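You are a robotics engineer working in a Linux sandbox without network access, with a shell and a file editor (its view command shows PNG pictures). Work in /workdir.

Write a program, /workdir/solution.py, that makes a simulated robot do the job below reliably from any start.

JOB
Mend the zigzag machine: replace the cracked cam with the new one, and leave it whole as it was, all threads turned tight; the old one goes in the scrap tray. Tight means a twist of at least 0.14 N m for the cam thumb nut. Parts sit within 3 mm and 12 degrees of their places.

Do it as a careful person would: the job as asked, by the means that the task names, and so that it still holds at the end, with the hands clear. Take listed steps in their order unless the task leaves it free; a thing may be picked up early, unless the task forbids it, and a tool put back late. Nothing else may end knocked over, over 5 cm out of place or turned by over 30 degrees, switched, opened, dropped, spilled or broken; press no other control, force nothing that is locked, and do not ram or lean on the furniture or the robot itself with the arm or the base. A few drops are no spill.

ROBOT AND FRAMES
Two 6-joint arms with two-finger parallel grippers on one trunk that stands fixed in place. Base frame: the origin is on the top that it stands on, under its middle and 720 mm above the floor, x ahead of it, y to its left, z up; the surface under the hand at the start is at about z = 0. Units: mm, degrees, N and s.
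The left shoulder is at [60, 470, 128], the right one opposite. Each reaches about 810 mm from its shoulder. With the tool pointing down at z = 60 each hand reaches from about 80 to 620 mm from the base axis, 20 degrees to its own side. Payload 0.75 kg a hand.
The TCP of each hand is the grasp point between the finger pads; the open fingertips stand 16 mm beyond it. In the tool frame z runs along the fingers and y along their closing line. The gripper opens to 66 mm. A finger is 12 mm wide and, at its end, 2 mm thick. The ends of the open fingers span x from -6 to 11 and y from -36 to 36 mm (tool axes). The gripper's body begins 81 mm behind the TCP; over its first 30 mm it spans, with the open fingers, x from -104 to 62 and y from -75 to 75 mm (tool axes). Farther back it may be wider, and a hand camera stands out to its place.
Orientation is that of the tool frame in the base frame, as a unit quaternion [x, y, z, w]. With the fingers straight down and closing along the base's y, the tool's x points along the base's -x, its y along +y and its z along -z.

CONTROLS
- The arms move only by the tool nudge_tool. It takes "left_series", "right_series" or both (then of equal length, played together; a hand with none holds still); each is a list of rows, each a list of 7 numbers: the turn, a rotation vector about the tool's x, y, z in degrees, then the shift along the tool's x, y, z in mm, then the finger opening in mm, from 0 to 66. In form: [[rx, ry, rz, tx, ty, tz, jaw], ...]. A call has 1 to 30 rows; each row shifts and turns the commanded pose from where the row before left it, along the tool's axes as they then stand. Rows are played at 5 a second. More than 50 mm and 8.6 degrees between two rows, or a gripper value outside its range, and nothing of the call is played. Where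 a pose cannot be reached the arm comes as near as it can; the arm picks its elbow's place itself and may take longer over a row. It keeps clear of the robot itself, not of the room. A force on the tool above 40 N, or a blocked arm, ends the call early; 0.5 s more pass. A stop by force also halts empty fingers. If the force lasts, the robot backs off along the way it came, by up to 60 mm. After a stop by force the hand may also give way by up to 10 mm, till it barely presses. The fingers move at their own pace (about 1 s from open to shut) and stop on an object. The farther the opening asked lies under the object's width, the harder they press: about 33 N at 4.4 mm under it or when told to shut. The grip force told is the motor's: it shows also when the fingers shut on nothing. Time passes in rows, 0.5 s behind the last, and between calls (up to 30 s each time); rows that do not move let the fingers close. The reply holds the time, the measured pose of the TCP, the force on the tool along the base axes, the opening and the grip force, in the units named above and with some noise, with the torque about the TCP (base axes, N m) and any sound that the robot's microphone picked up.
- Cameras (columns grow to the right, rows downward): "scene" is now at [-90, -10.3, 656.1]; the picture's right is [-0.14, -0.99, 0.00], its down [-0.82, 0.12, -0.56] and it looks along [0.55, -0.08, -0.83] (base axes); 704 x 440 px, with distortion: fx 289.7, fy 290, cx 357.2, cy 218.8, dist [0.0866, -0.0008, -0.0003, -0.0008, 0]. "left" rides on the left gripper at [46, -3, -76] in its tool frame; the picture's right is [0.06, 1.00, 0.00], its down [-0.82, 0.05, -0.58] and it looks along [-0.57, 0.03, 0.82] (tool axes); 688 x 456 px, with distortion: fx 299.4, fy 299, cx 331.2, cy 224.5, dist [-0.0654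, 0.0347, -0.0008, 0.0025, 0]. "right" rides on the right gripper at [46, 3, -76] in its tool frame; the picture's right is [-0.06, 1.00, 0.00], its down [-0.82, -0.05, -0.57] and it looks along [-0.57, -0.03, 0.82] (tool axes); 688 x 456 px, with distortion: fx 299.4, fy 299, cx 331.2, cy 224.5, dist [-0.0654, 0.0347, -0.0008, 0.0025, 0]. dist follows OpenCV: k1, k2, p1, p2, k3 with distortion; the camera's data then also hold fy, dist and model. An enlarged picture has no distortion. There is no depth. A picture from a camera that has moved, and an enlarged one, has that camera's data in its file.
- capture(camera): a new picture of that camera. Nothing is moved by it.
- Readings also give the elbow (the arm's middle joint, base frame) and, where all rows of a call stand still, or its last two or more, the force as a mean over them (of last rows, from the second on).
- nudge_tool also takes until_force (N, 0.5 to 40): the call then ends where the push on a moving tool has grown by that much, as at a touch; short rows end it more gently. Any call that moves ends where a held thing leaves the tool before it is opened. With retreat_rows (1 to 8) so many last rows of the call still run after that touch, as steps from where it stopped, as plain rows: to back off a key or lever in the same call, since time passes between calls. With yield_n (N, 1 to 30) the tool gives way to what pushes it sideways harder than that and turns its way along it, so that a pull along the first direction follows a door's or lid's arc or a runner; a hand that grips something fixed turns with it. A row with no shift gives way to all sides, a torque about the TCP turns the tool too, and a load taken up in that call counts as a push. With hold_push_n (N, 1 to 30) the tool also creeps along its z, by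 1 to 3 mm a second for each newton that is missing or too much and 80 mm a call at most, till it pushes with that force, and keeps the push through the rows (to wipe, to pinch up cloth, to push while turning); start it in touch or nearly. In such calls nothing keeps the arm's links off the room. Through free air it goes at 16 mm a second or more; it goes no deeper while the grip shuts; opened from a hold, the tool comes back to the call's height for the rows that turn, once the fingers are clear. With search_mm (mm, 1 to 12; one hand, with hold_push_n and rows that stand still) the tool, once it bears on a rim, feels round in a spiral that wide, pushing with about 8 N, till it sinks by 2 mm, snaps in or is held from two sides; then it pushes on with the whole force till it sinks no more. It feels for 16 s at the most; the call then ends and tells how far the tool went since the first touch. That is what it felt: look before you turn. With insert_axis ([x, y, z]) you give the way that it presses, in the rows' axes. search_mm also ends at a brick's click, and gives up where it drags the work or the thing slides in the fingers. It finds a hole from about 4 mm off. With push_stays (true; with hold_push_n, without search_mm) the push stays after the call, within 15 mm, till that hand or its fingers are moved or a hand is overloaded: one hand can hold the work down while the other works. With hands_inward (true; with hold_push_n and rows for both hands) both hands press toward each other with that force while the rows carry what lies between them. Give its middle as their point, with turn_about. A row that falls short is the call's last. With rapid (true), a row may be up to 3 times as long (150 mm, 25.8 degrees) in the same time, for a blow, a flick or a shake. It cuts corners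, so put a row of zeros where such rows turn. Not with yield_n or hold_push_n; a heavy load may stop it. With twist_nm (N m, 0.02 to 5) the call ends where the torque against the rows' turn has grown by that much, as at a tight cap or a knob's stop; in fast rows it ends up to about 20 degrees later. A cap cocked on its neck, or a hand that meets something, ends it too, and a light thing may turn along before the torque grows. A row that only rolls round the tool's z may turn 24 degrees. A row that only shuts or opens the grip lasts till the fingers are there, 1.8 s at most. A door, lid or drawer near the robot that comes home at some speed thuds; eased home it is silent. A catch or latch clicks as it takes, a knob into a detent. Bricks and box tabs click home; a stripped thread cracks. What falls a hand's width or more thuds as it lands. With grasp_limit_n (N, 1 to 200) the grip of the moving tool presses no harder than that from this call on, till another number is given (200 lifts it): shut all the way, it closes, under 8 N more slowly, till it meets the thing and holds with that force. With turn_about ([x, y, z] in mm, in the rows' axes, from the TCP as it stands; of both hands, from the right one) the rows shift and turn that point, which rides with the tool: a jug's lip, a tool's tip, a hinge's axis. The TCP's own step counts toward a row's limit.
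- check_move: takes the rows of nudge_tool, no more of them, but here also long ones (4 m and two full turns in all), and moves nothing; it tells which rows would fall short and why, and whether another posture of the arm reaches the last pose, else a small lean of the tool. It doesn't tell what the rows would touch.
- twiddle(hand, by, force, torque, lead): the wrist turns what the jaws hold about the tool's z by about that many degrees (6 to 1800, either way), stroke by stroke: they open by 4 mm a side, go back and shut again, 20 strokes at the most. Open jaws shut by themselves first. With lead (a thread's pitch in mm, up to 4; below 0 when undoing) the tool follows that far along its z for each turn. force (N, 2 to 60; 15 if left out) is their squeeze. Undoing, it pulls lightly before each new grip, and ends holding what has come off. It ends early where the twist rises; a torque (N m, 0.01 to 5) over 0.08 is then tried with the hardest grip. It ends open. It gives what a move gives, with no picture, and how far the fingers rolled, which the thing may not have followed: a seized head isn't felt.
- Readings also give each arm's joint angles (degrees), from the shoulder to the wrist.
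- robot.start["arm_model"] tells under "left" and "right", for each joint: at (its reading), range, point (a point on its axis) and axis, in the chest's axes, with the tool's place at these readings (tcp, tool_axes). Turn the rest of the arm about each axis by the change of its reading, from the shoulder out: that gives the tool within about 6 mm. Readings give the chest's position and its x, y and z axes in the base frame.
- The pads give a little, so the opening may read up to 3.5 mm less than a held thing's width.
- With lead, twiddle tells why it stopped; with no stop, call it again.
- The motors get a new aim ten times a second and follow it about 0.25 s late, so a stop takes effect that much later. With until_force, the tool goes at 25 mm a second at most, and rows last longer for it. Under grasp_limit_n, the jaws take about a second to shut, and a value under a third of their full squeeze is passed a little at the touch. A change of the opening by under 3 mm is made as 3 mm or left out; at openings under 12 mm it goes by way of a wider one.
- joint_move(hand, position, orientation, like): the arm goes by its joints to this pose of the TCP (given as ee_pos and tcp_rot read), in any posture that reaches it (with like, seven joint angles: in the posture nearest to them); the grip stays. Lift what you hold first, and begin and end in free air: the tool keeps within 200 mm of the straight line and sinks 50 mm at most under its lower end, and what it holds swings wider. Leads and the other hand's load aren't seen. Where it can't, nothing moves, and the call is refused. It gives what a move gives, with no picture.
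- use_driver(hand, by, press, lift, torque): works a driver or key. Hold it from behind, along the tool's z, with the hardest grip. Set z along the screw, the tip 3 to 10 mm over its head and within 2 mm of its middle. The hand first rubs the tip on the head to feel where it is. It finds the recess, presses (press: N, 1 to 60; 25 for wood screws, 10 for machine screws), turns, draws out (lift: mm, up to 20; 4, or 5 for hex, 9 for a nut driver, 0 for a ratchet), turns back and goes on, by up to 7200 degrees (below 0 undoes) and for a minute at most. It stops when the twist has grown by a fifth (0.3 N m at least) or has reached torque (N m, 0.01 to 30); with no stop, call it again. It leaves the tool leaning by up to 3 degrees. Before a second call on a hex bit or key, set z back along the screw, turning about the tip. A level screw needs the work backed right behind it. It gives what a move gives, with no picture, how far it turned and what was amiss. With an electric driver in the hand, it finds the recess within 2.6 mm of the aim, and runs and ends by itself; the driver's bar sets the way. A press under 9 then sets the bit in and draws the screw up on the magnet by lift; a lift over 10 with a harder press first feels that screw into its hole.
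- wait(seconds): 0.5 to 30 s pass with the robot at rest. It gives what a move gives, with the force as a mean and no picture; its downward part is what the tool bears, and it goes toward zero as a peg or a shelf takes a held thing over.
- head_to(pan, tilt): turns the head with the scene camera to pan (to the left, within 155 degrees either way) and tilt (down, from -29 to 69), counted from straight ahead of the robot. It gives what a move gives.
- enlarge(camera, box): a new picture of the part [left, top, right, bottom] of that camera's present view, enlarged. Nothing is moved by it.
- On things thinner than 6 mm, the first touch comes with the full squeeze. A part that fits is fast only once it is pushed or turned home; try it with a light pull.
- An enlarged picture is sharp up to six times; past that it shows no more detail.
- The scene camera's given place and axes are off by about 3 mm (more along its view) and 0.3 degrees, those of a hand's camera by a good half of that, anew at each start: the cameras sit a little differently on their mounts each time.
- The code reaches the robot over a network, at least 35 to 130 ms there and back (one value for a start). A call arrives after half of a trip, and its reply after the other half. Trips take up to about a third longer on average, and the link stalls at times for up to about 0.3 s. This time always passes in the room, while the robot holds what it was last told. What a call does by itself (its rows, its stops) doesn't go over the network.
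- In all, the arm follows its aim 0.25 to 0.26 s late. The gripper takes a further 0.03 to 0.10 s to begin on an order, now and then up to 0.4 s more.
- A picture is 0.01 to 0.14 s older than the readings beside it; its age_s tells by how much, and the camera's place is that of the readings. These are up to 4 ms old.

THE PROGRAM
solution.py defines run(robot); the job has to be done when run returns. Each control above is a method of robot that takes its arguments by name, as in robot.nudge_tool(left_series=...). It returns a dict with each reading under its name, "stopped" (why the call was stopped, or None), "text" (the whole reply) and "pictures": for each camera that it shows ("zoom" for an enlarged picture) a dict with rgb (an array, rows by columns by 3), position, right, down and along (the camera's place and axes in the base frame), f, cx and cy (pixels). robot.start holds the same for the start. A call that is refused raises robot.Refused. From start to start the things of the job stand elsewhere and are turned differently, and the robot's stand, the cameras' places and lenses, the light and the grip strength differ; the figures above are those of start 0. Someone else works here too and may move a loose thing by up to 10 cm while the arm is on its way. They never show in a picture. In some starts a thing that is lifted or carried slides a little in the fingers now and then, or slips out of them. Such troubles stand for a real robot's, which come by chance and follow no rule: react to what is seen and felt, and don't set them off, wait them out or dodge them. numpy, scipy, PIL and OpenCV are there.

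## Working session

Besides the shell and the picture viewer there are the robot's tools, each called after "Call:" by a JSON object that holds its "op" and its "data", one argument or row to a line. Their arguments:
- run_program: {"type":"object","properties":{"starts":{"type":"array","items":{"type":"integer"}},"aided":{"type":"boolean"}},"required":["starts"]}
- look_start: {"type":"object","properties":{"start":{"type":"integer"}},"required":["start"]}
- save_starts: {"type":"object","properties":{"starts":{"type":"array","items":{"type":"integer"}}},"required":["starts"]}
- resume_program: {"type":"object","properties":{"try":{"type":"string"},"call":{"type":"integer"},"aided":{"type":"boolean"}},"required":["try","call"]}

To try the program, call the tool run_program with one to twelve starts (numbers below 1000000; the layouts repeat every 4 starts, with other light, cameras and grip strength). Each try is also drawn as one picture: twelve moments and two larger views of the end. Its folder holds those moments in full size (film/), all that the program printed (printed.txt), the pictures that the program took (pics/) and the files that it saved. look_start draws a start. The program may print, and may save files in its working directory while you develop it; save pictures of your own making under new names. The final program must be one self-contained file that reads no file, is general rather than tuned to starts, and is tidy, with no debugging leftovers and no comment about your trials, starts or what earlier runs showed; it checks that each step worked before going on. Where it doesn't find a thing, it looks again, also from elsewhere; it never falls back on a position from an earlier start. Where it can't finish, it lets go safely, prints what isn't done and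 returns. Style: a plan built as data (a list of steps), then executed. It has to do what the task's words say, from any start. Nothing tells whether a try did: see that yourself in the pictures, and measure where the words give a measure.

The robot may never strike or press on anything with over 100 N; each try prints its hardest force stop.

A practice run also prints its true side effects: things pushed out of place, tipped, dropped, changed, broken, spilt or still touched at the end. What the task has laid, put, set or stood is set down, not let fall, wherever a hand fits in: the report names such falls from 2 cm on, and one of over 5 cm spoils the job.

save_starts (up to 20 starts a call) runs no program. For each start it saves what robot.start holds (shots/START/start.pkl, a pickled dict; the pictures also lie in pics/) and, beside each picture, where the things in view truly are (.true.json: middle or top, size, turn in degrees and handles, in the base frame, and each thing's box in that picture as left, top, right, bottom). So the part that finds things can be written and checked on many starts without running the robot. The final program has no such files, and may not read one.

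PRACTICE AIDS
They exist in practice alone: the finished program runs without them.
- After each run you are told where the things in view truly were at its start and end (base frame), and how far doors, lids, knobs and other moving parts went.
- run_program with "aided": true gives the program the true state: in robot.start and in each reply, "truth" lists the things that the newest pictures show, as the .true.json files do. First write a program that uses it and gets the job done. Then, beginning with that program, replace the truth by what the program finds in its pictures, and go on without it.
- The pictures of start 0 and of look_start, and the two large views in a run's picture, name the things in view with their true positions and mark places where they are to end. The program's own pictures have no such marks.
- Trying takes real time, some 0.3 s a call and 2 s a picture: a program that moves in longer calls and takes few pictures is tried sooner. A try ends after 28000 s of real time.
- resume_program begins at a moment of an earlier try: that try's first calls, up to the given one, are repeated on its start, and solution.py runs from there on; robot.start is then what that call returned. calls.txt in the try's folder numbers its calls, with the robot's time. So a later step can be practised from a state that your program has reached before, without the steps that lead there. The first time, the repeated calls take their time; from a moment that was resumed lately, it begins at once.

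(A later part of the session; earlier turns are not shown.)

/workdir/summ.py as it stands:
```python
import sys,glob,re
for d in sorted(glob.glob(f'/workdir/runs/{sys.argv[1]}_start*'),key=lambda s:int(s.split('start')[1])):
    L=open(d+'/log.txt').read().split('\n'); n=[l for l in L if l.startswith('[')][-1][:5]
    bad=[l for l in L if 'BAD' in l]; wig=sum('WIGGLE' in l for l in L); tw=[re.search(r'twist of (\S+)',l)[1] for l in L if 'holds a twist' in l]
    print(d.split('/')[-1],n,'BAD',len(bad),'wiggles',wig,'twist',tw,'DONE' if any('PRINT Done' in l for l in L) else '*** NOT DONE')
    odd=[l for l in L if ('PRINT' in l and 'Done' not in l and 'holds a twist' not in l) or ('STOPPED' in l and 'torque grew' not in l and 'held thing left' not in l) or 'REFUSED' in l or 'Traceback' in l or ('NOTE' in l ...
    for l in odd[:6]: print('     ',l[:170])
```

View /tmp/s.png

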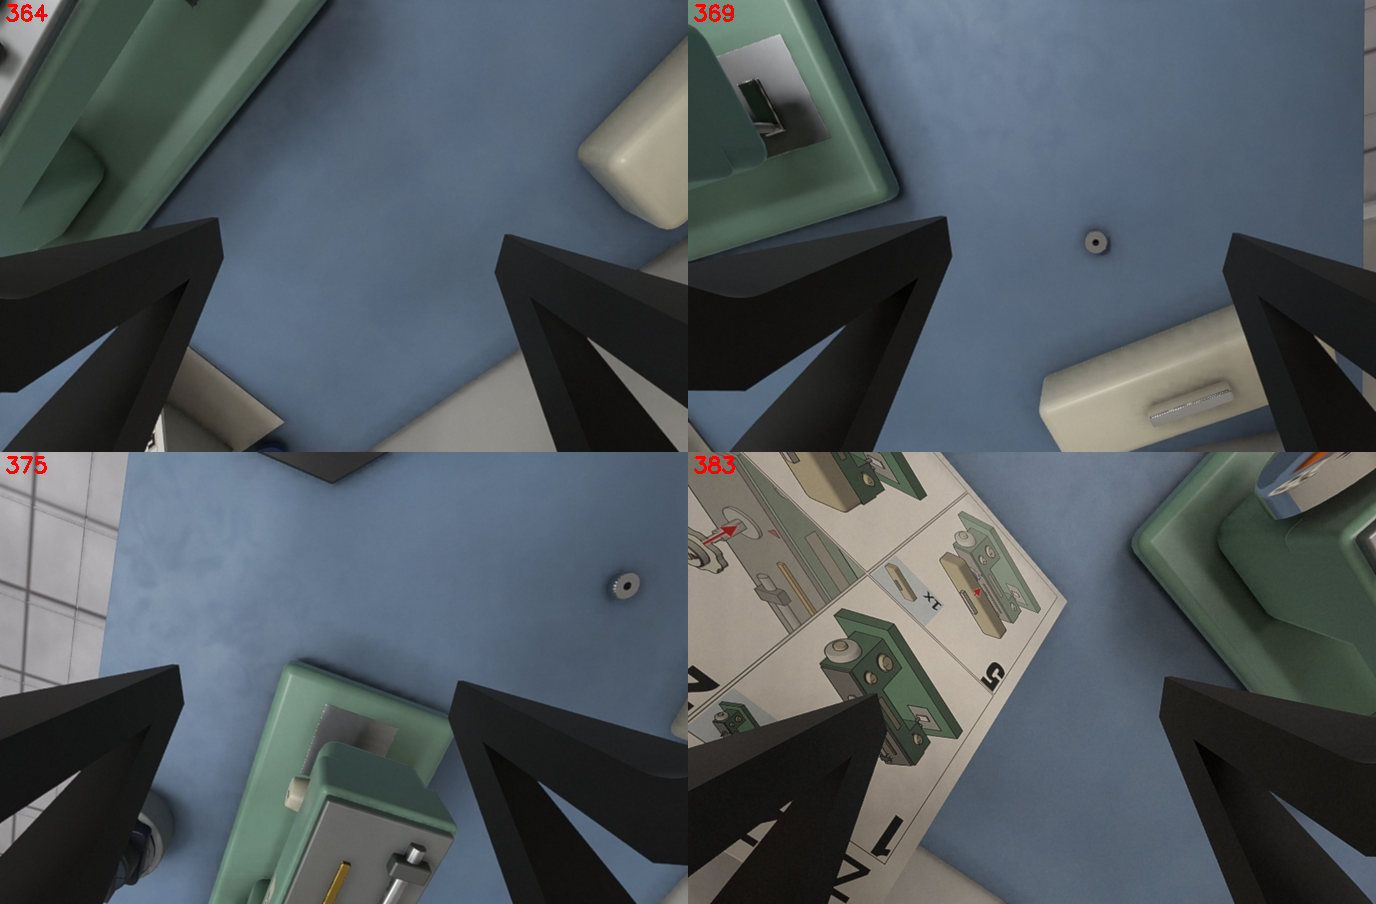

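```bash
cd /workdir && cmp solution.py final_041.py && wc -l solution.py && cat stack.py && ls runs | tail -30
```

```text
1599 solution.py
import sys,glob,json,cv2,numpy as np
rows=[]
for d in sorted(glob.glob(f'runs/{sys.argv[1]}_start*'),key=lambda s:int(s.split('start')[1])):
    crops=[]; fs=[]
    for f in sorted(glob.glob(d+'/pics/*zoom.json')):
        j=json.load(open(f)); j=j.get('camera',j) if isinstance(j.get('camera'),dict) else j
        if j['position'][2]<600: continue
        R=np.array([j[k] for k in('right','down','along')]); P=lambda p:(lambda x:j['f']*x[:2]/x[2]+[j['cx'],j['cy']])(R@(np.array(p)-j['position']))
        c=P([195,5,220]); mid=P([195,57,220])
        if 800<j['f']<1500 and abs(mid-[352,220]).max()<70:
            h=int(j['f']*45/520); im=cv2.imread(f[:-4]+'png'); im=cv2.copyMakeBorder(im,200,200,200,200,0); x,y=(c+200).astype(int)
            im=cv2.resize(im[y-h:y+h,x-h:x+h],(125,125),interpolation=cv2.INTER_AREA); crops.append(np.clip(im*(140/im.mean()),0,255).astype('u1'))
    # keep the views with the cover off (their border is not plain cream)
    crops=[c for c in crops if (c[...,2]>c[...,0].astype(int)+12).mean()<.6 or c.std()>45]
    crops=crops[:13]; row=np.hstack(crops+[np.zeros((125,125,3),'u1')]*(13-len(crops))); cv2.putText(row,d.split('start')[1],(2,14),0,.5,(0,0,255),2); rows.append(row)
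cv2.imwrite('/tmp/stack.png',np.vstack(rows))
041_start109
041_start110
041_start111
041_start112
041_start113
041_start114
042_start115
042_start116
042_start117
042_start118
042_start119
042_start120
042_start121
042_start122
042_start123
042_start124
042_start125
042_start126
043_start127
043_start128
043_start129
043_start130
043_start131
043_start132
043_start133
043_start134
043_start135
043_start136
043_start137
043_start138
```

```bash
cd /workdir && python3 stack.py 042 && cp /tmp/stack.png /tmp/stack042.png && python3 stack.py 043 && cp /tmp/stack.png /tmp/stack043.png && python3 summ.py 042 | tail -30; python3 summ.py 043 | tail -30
```

```text
Traceback (most recent call last):
  File "/workdir/summ.py", line 3, in <module>
    L=open(d+'/log.txt').read().split('\n'); n=[l for l in L if l.startswith('[')][-1][:5]
      ~~~~^^^^^^^^^^^^^^
FileNotFoundError: [Errno 2] No such file or directory: '/workdir/runs/042_start115/log.txt'
Traceback (most recent call last):
  File "/workdir/summ.py", line 3, in <module>
    L=open(d+'/log.txt').read().split('\n'); n=[l for l in L if l.startswith('[')][-1][:5]
      ~~~~^^^^^^^^^^^^^^
FileNotFoundError: [Errno 2] No such file or directory: '/workdir/runs/043_start127/log.txt'
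```

View /tmp/stack042.png

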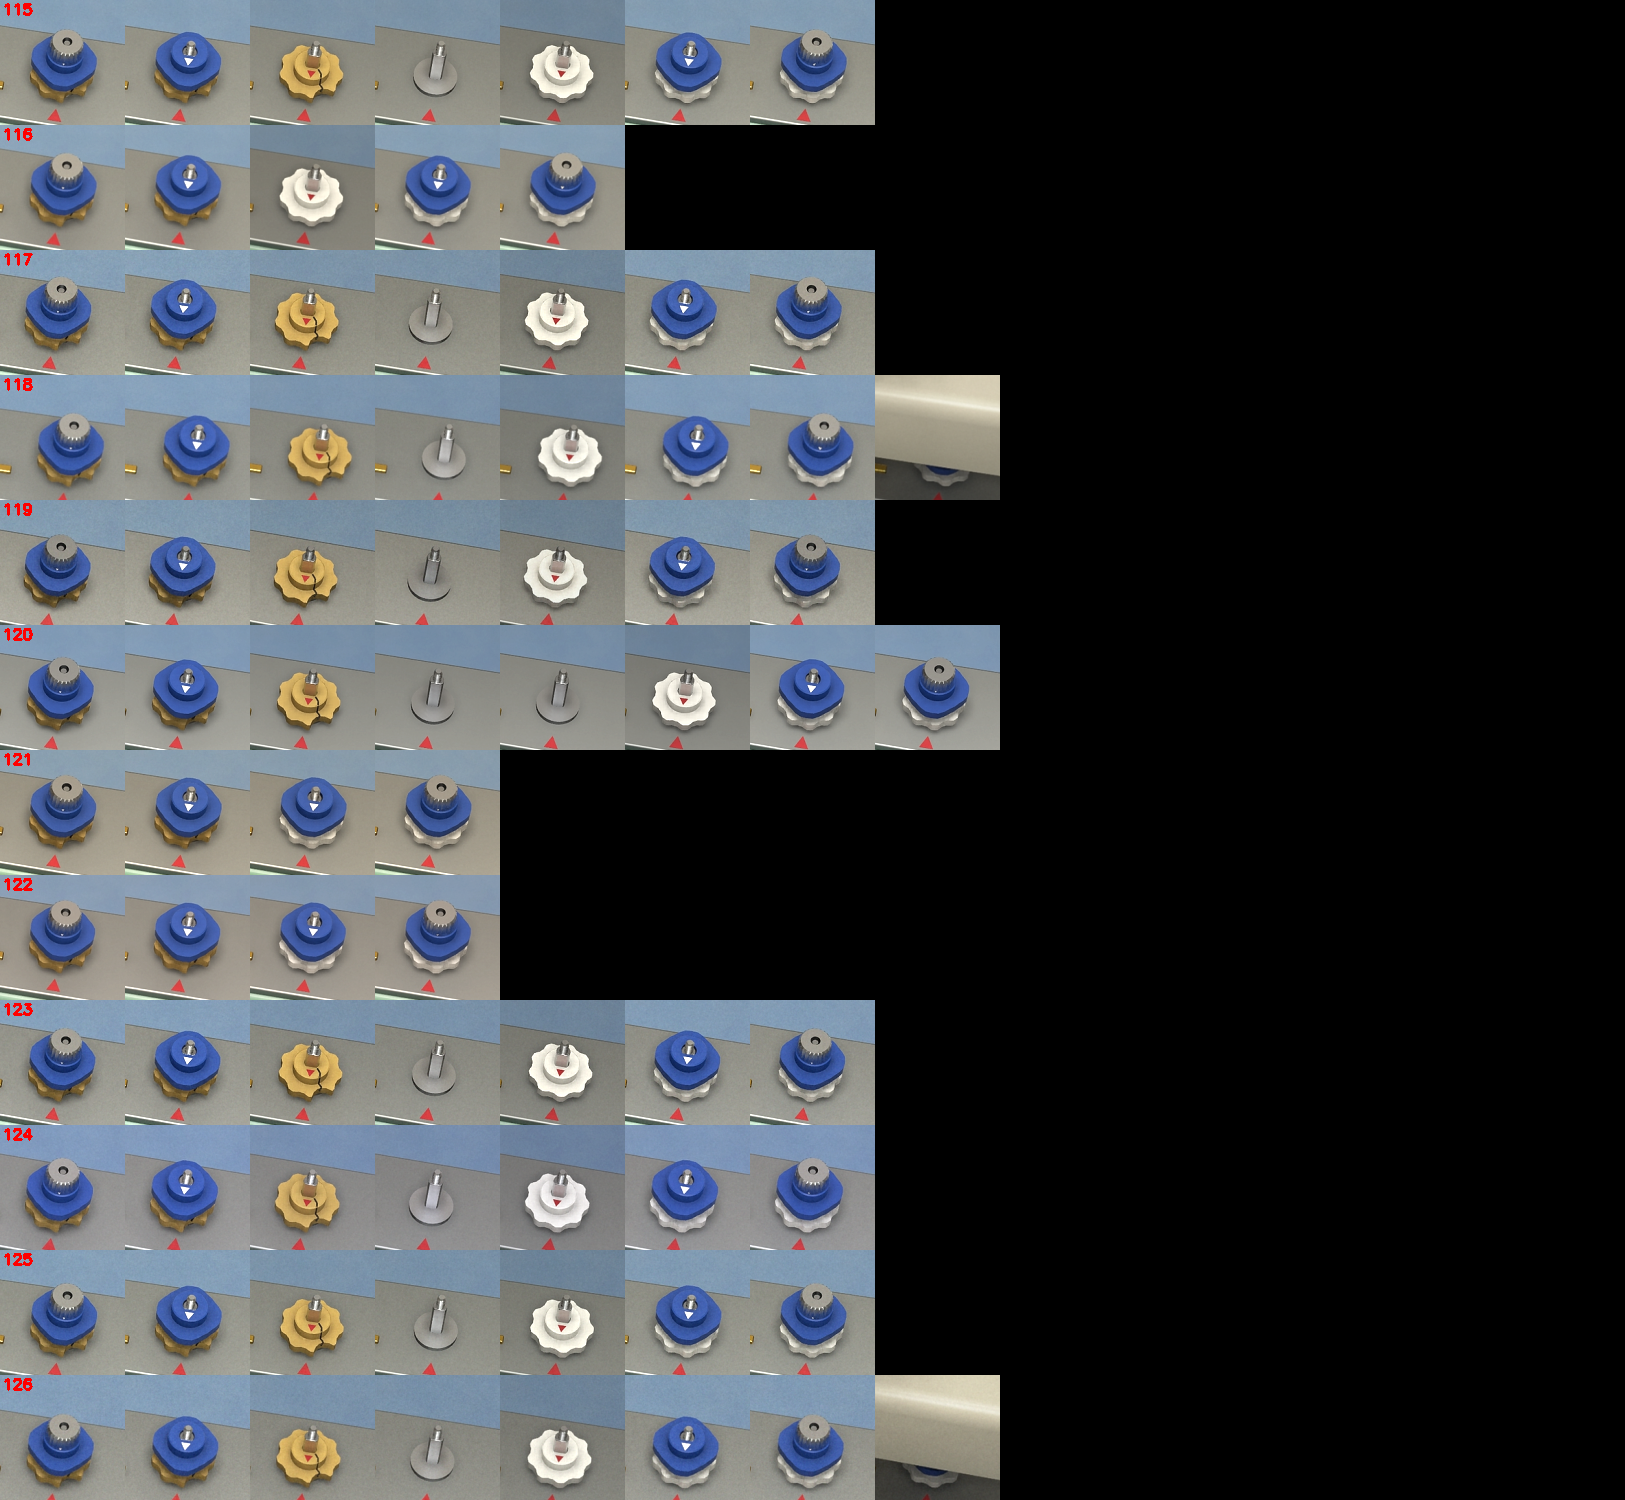

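View /tmp/stack043.png

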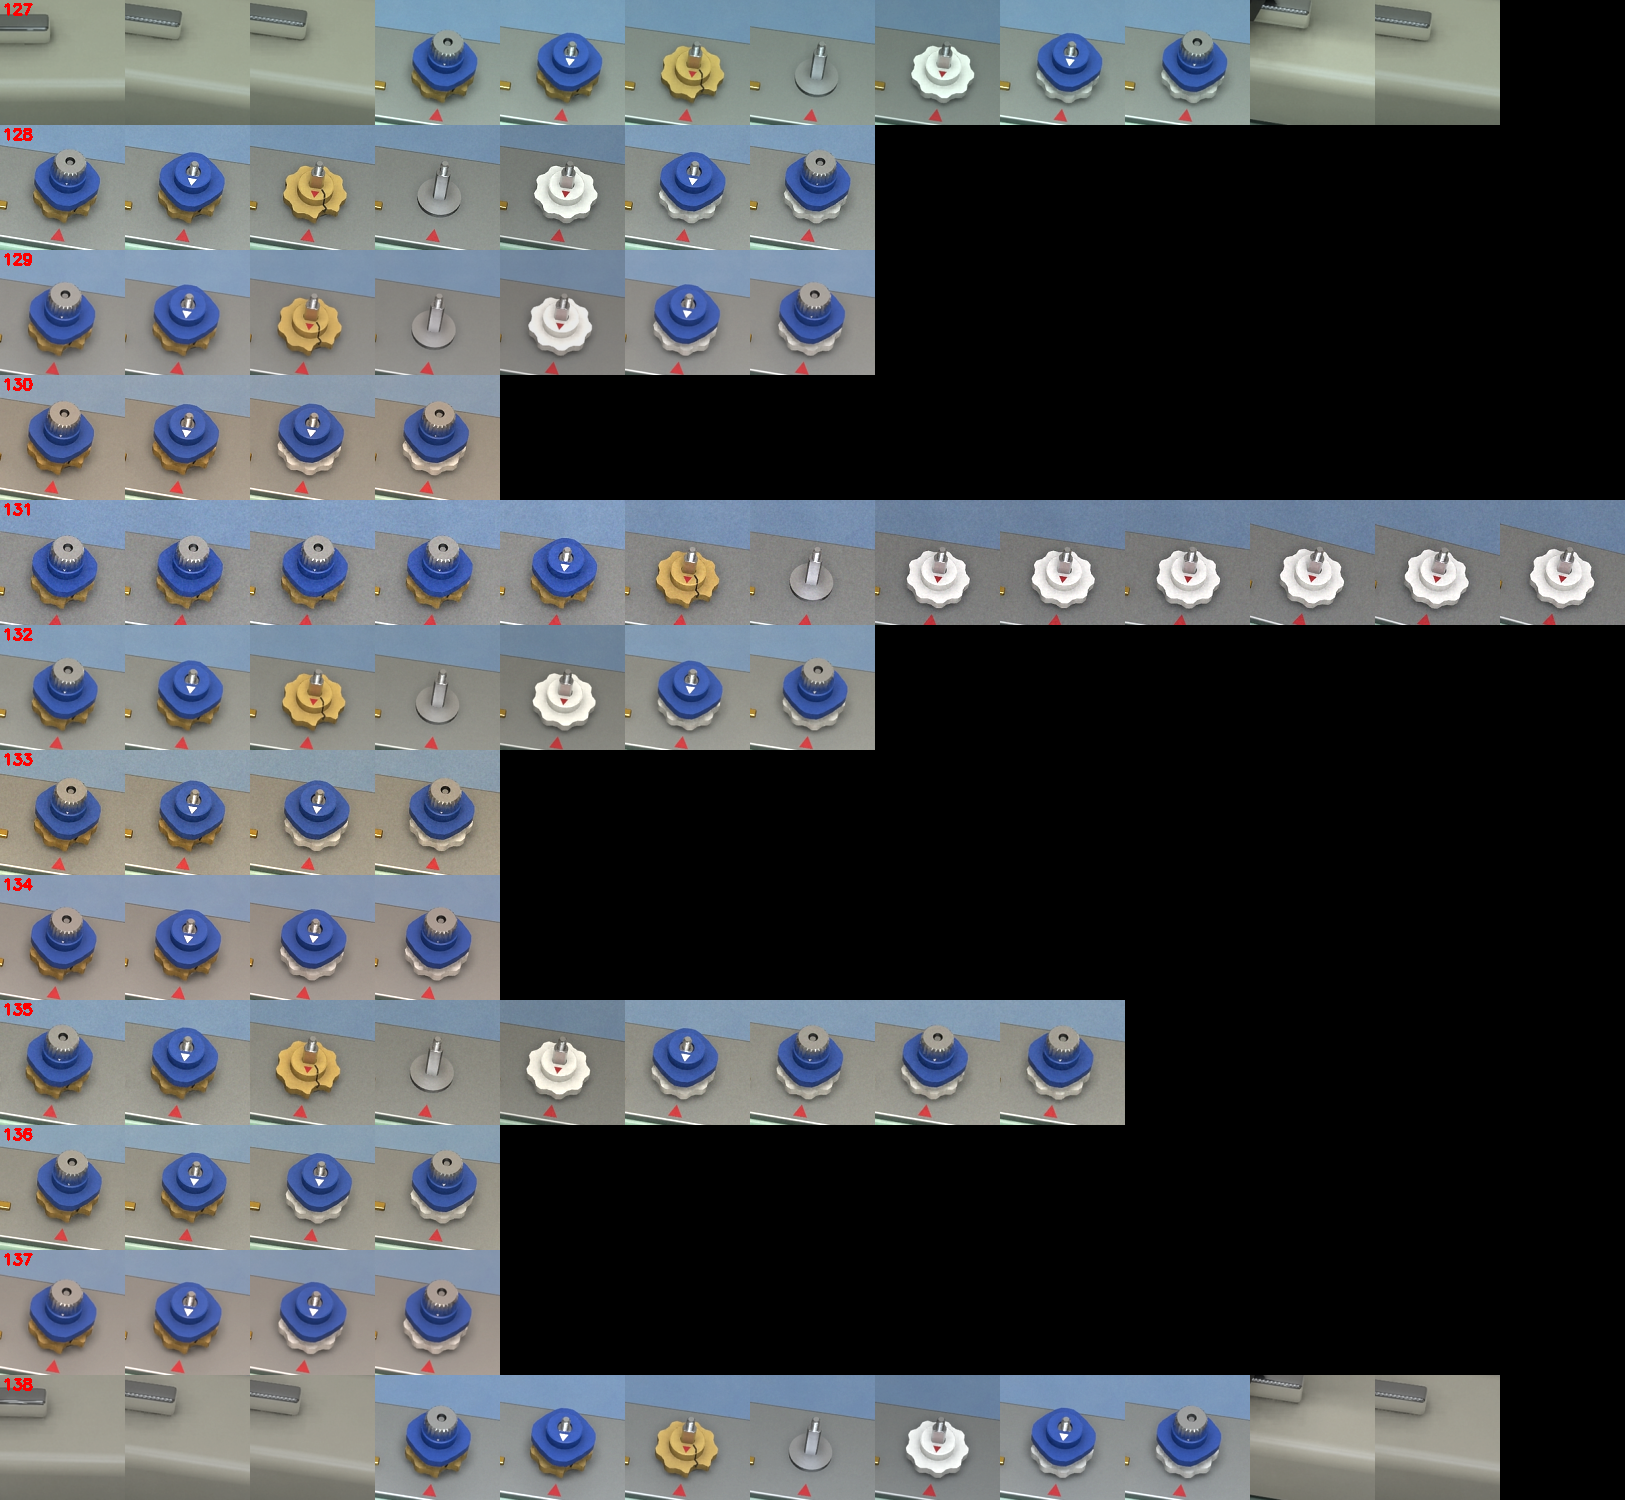

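```bash
cd /workdir && ls runs/042_start115 runs/042_start115/film; for d in runs/042_start* runs/043_start*; do echo "== $d"; cat $d/printed.txt | tail -8; done
```

```text
runs/042_start115:
calls.txt
film
film.png
pics
printed.txt
solution.py

runs/042_start115/film:
00_0s.png
01_25s.png
02_62s.png
03_89s.png
04_112s.png
05_147s.png
06_213s.png
07_265s.png
08_333s.png
09_412s.png
10_571s.png
11_655s.png
== runs/042_start115
the nut holds a twist of 0.27 N m
Done: the new cam is in, the machine is whole and the cracked cam lies in the tray.
== runs/042_start116
the nut holds a twist of 0.27 N m
Done: the new cam is in, the machine is whole and the cracked cam lies in the tray.
== runs/042_start117
the nut holds a twist of 0.24 N m
Done: the new cam is in, the machine is whole and the cracked cam lies in the tray.
== runs/042_start118
the nut holds a twist of 0.27 N m
Done: the new cam is in, the machine is whole and the cracked cam lies in the tray.
== runs/042_start119
the nut holds a twist of 0.26 N m
Done: the new cam is in, the machine is whole and the cracked cam lies in the tray.
== runs/042_start120
fit the new cam: the new cam is not where it was
the nut holds a twist of 0.31 N m
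Done: the new cam is in, the machine is whole and the cracked cam lies in the tray.
== runs/042_start121
the nut holds a twist of 0.27 N m
Done: the new cam is in, the machine is whole and the cracked cam lies in the tray.
== runs/042_start122
the nut holds a twist of 0.22 N m
Done: the new cam is in, the machine is whole and the cracked cam lies in the tray.
== runs/042_start123
the nut holds a twist of 0.20 N m
Done: the new cam is in, the machine is whole and the cracked cam lies in the tray.
== runs/042_start124
the nut holds a twist of 0.25 N m
Done: the new cam is in, the machine is whole and the cracked cam lies in the tray.
== runs/042_start125
the nut holds a twist of 0.29 N m
Done: the new cam is in, the machine is whole and the cracked cam lies in the tray.
== runs/042_start126
the nut holds a twist of 0.27 N m
Done: the new cam is in, the machine is whole and the cracked cam lies in the tray.
== runs/043_start127
the nut holds a twist of 0.18 N m
Done: the new cam is in, the machine is whole and the cracked cam lies in the tray.
== runs/043_start128
the nut holds a twist of 0.24 N m
Done: the new cam is in, the machine is whole and the cracked cam lies in the tray.
== runs/043_start129
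the nut holds a twist of 0.31 N m
Done: the new cam is in, the machine is whole and the cracked cam lies in the tray.
== runs/043_start130
the nut holds a twist of 0.18 N m
Done: the new cam is in, the machine is whole and the cracked cam lies in the tray.
== runs/043_start131
take the cover off: the left arm was stopped: stopped in row 6 (left hand): the held thing left the tool; the commanded pose is now the measured one
put the scallop cam back: the left arm was stopped: stopped in row 28 (left hand): the held thing left the tool; the commanded pose is now the measured one
put the scallop cam back: the scallop cam is nowhere to be seen
put the scallop cam back: the scallop cam is nowhere to be seen
put the scallop cam back: the scallop cam is nowhere to be seen
put the scallop cam back: the scallop cam is nowhere to be seen
Not done: put the scallop cam back; screw the thumb nut on tight; put the cover back; see that the cracked cam still lies in the tray.
== runs/043_start132
the nut holds a twist of 0.32 N m
Done: the new cam is in, the machine is whole and the cracked cam lies in the tray.
== runs/043_start133
put the scallop cam back: the scallop cam is not where it was
the nut holds a twist of 0.27 N m
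Done: the new cam is in, the machine is whole and the cracked cam lies in the tray.
== runs/043_start134
the nut holds a twist of 0.19 N m
Done: the new cam is in, the machine is whole and the cracked cam lies in the tray.
== runs/043_start135
the nut holds a twist of 0.22 N m
Done: the new cam is in, the machine is whole and the cracked cam lies in the tray.
== runs/043_start136
the nut holds a twist of 0.27 N m
Done: the new cam is in, the machine is whole and the cracked cam lies in the tray.
== runs/043_start137
the nut holds a twist of 0.23 N m
Done: the new cam is in, the machine is whole and the cracked cam lies in the tray.
== runs/043_start138
the nut holds a twist of 0.22 N m
Done: the new cam is in, the machine is whole and the cracked cam lies in the tray.
```

```bash
cd /workdir && cat src/h_hands.py
```

```text
# ---------------------------------------------------------------------------- handling things

def grip_pose(grip, heading, lean):
    """The tool's pose in the axes of a thing that it holds."""
    return pose((0, 0, grip.height)) @ pointing_down(heading, lean) @ pose((-PAD_MIDDLE, 0, -TIP))


def on_deck(T):
    """Whether a pose lies up on the machine and not down on the table."""
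    return T[2, 3] > DECK_TOP - 30


Move = namedtuple("Move", "effort arm grip target")


def easiest_first(moves, limit=np.inf):
    return sorted((move for move in moves if move.effort < limit), key=lambda move: move.effort)


class Hands:
    """Chooses arms and grips, and picks things up and sets them down."""

    def __init__(self, bench):
        self.bench, self.belief = bench, bench.belief
        self.missed = []  # the tool poses of grips that a hand did not get to

    # ------------------------------------------------------------------------ choosing

    def effort(self, arm, thing, place, grip, heights):
        """How awkward it is to hold a thing at a place; infinite where that is out of reach or would hit something."""
        table, T = self.bench.table, place @ grip
        tips = (T @ TIPS)[:3, 3]
        radius = np.linalg.norm(tips[:2] - arm.shoulder[:2])
        hand = np.vstack([tips + share * (transform(T, HAND_POINTS) - tips) for share in (.5, .75, 1)])
        if not 120 < radius < 660 or (hand[:, 2] < heights[0][table.cells(hand)] + 10).any():
            return np.inf
        joints = arm.posture(T)
        rise = max(thing.grip.clear - place[2, 3], 4) if on_deck(place) else 20
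        if joints is None or abs(joints[5]) > 120 or arm.posture(shifted(T, z=rise)) is None:
            return np.inf
        elbow, wrist = arm.chain.pivots(arm.chain.links(joints))[[2, 4]]
        forearm = np.linspace(elbow, wrist, 8)[2:]
        if (forearm[:, 2] < heights[1][table.cells(forearm)] + 45).any():
            return np.inf
        crowding = (hand[:, 2] < heights[1][table.cells(hand)] + 10).mean()
        return (joints[5] / 60) ** 2 + (joints[3] / 30) ** 2 + (radius / 400) ** 2 + (50 / joints[2]) ** 2 + 30 * crowding

    def heights(self, thing, margin):
        """Height maps of what the hand has to keep off: with the margin that it needs, and with an ample one."""
        bench = self.bench
        stack = [other for other in bench.known() if other.carrier is bench.machine and other is not bench.cover]
        return [bench.table.heights([thing] + stack, size) for size in (margin, 32)]

    def grips_on(self, thing, leans=None):
        """The ways to take a thing where it is, the easiest first, as moves without a target."""
        if thing.carrier in self.bench.arms:
            return [Move(0, thing.carrier, inverse(thing.local()), None)]
        heights, moves = self.heights(thing, 8), []
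        for arm in self.bench.arms:
            for rank, lean in enumerate(leans or thing.grip.leans):
                for heading in thing.grip.headings:
                    grip = grip_pose(thing.grip, heading, lean)
                    misses = sum((gap(thing.pose() @ grip, T) < (20, 25)).all() for T in self.missed)
                    if misses < 2:
                        effort = rank + 6 * misses + self.effort(arm, thing, thing.pose(), grip, heights)
                        moves.append(Move(effort, arm, grip, None))
        return easiest_first(moves)

    def choose(self, thing, grips, targets, margin=10):
        """The easiest move from one of these grips to one of these targets, or None."""
        heights, best = self.heights(thing, margin), Move(np.inf, None, None, None)
        for first, arm, grip, _ in grips:
            if first + 1 < best.effort:
                moves = easiest_first([Move(first + self.effort(arm, thing, target, grip, heights), arm, grip, target)
                                       for target in targets], best.effort)
                if moves and (thing.carrier is arm or arm.clears_body(thing.pose() @ grip)):
                    best = next((move for move in moves if arm.clears_body(move.target @ grip)), best)
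        return best if best.arm else None

    def free_places(self, thing, arms):
        """Places on the bare table, well apart from everything else, that suit these arms: each one's cost and poses."""
        table, long = self.bench.table, thing is self.bench.cover
        places = grid(np.arange(12, 600, 16), np.arange(-560, 560, 16), [0], np.arange(-90, 90, 15) if long else [0])
        radius = np.max([np.linalg.norm(places[:, :2] - arm.shoulder[:2], axis=1) for arm in arms], 0)
        room = table.room()
        if long:
            along = np.c_[-np.sin(np.radians(places[:, 3])), np.cos(np.radians(places[:, 3]))]
            spare = np.min([room[table.cells(places[:, :2] + k * along)] for k in range(-110, 111, 22)], 0) - 52
            cost = ((radius - 440) / 80) ** 2 + (places[:, 3] / 40) ** 2 - np.minimum(spare, 40) / 8
        else:
            spare, way = room[table.cells(places)] - 30, np.linalg.norm(places[:, :3] - self.bench.machine.top(), axis=1)
            cost = ((radius - 320) / 80) ** 2 + way / 100 - np.minimum(spare, 40) / 10
        cost += 8 * (places[:, 0] < 170)  # near the table's edge, and where it would hide the rest
        cost[(spare < 5) | (radius > 640)] = np.inf
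        for _ in range(16):
            if np.isfinite(cost.min()):
                x, y, z, yaw = places[cost.argmin()]
                yield cost.min(), [upright(x, y, z, turn) for turn in ([yaw] if long else range(0, 360, 20))]
                cost[(np.linalg.norm(places[:, :2] - (x, y), axis=1) < 50) & (abs(places[:, 3] - yaw) < 40)] = np.inf

    def choose_aside(self, thing, leans=None, also_for=None):
        """The easiest move to a free place on the table, which may also have to suit a given arm."""
        grips, moves = self.grips_on(thing, leans), []
        for margin in (24, 10):  # with room to spare, the hand can come back for it
            for arm in self.bench.arms:
                for cost, targets in self.free_places(thing, [arm, also_for or arm]):
                    move = self.choose(thing, [grip for grip in grips if grip.arm is arm], targets, margin)
                    if move:
                        moves.append(move._replace(effort=move.effort + cost))
                        break
            if moves:
                return easiest_first(moves)[0]
        raise Trouble(f"no hand can bring the {thing.name} to a free place")

    # ------------------------------------------------------------------------ moving

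    def load(self, arm):
        return next((thing for thing in self.bench.known() if thing.carrier is arm), None)

    def level(self, arm):
        """The height at which the fingertips and their load pass over everything."""
        load = self.load(arm)
        tops = [thing.top()[2] for thing in self.bench.known() if thing is not load]
        return max(tops + [STUD_TOP + 5]) + 25 + (load.grip.height if load else 0)

    def travel(self, arm, goal):
        arm.travel(goal, self.level(arm))
        if gap(arm.pose(), goal)[0] > 20:
            arm.find_command()
            raise Trouble(f"the {arm.side} arm does not arrive where it is sent")
        arm.settle(goal, (2.5, 3.5, 2), 3)

    def rest(self, arm):
        for _ in range(2):
            if gap(arm.pose(), arm.home)[0] > 30:
                arm.travel(arm.home, self.level(arm))
                arm.find_command()

    def peer(self, thing):
        """Looks for a lost thing with the hand cameras, which see behind the machine too."""
        for arm in self.bench.arms:
            for x, y in ((380, 130), (330, 380), (130, 230)):
                point = np.array([x, y * np.sign(arm.shoulder[1]), 0])
                tips = upright(*point[:2], 300, arm.bearing(point)) @ pose((-40, 0, 0)) @ pointing_down(0, -10)
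                arm.jaw = 66
                arm.travel(arm.raised(tips @ inverse(TIPS), 0), self.level(arm))
                if self.bench.search_near(arm.camera, thing, point, 170):
                    self.rest(arm)
                    return True
            self.rest(arm)
        return False

    def holding(self, thing, target):
        """The tool pose at which the held thing is at the target."""
        return target @ inverse(thing.local())

    def grips(self, arm, thing):
        return abs(arm.opening() - thing.grip.width) < 2.5

    def check_hold(self, thing):
        """Looks how the thing lies in the fingers now."""
        arm = thing.carrier
        if not self.grips(arm, thing):
            raise Trouble(f"the {thing.name} is not in the fingers as it should be")
        self.belief.loosen(thing.name, .4 * np.array(IN_HAND))
        if not self.bench.follow(arm.camera, thing, 3 * np.array(IN_HAND)):
            raise Trouble(f"the {thing.name} does not show in the fingers")

    def reach_for(self, arm, thing, grip):
        """Brings the open fingers round a thing, looking at it on the way."""
        bench = self.bench
        arm.jaw = thing.grip.opening
        self.missed.append(thing.pose() @ grip)
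        self.travel(arm, arm.raised(thing.pose() @ grip, thing.top()[2] + 45))
        for height in (thing.height - thing.grip.height + 12, 0, None):
            if thing.carrier is bench.machine and thing is not bench.cover:
                bench.see(arm.camera, bench.machine)
            if not bench.follow(arm.camera, thing, UNSURE):
                thing.lose()
                raise Trouble(f"the {thing.name} is not where it was")
            if height is not None:
                goal = arm.raised(shifted(thing.pose() @ grip, z=height), 0)
                arm.glide(goal, step=6)
                arm.settle(goal, (1.5, 3, 1.5) if height else (1.2, 1.5, 1.5), 6)
        if not arm.settle(thing.pose() @ grip, (2.5, 3, 3)):
            raise Trouble(f"the fingers do not get round the {thing.name}")
        self.missed.pop()

    def grasp(self, arm, thing):
        opening = arm.set_jaw(0)
        if not self.grips(arm, thing):
            arm.set_jaw(thing.grip.opening + 6)
            raise Trouble(f"the fingers shut to {opening} mm on the {thing.name}")

    def take_over(self, arm, thing):
        self.grasp(arm, thing)
        thing.put(arm, inverse(arm.pose()) @ thing.pose(), (1, 1, .5, .7, .7, 2))
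        self.check_hold(thing)

    def lift(self, thing):
        """Draws a held thing straight up till it is clear of the table or of the spindle."""
        arm, start = thing.carrier, thing.pose()
        height = STUD_TOP + (20 if thing is self.bench.cover else 9) if on_deck(start) else start[2, 3] + 20
        for extra in (0, 6, 12):
            if thing.pose()[2, 3] < height - 5:
                arm.glide(self.holding(thing, shifted(start, z=height + extra - start[2, 3])), step=6)
        if thing.pose()[2, 3] < height - 5:
            raise Trouble(f"the {thing.name} does not come up")

    def press(self, thing, target, depth):
        """Lowers a held thing as if to this depth under the target; tells how high over the target it stays."""
        thing.carrier.glide(self.holding(thing, shifted(target, z=-depth)), step=3)
        return thing.pose()[2, 3] - target[2, 3]

    def wiggle(self, thing, target, depth, swing=4.0):
        """Like press, but slides the thing to and fro on what it bears on, so that it can drop in."""
        off = unit(thing.pose()[:2, 3] - target[:2, 3])
        across = off[::-1] * (1, -1)
        path = [shifted(target, *swing * way, -depth) for way in (-off, 0 * off, across, -across, 0 * off, off, 0 * off)]
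        thing.carrier.glide(*(self.holding(thing, T) for T in path), step=2)
        return thing.pose()[2, 3] - target[2, 3]

    def let_go(self, thing, carrier, sigma):
        """Opens the fingers round a thing that now bears on its carrier, and draws back."""
        arm, T = thing.carrier, thing.pose()
        arm.glide(arm.pose())
        arm.set_jaw(thing.grip.opening)
        T = upright(*T[:3, 3], yaw_of(T))
        thing.put(carrier, inverse(carrier.pose()) @ T if carrier else T, sigma)
        arm.glide(arm.raised(arm.pose(), thing.top()[2] + 25), step=8)

    def set_down(self, thing, target):
        """Sets a held thing down at the target, feeling for the surface; tells whether it then shows there."""
        arm = thing.carrier
        self.belief.loosen(thing.name, IN_HAND)
        self.bench.see(arm.camera, thing)
        arm.glide(self.holding(thing, shifted(target, z=6)), step=8)
        for depth in (5, 10, 15):
            height = self.press(thing, target, depth)
            if height > 3 - depth:
                break
        if height > 12:
            raise Trouble(f"the {thing.name} does not get down to where it is to be left")
        self.let_go(thing, None, ON_TABLE)
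        thing.anchor[2, 3] = target[2, 3]
        return self.bench.see(arm.camera, thing)

    def leave(self, thing, target):
        """Carries a held thing to a place on the table and sets it down there."""
        self.bench.table.give_up(target[:3, 3])
        self.travel(thing.carrier, self.holding(thing, shifted(target, z=25)))
        if not self.set_down(thing, target):
            raise Trouble(f"the {thing.name} does not show where it was set down")
```

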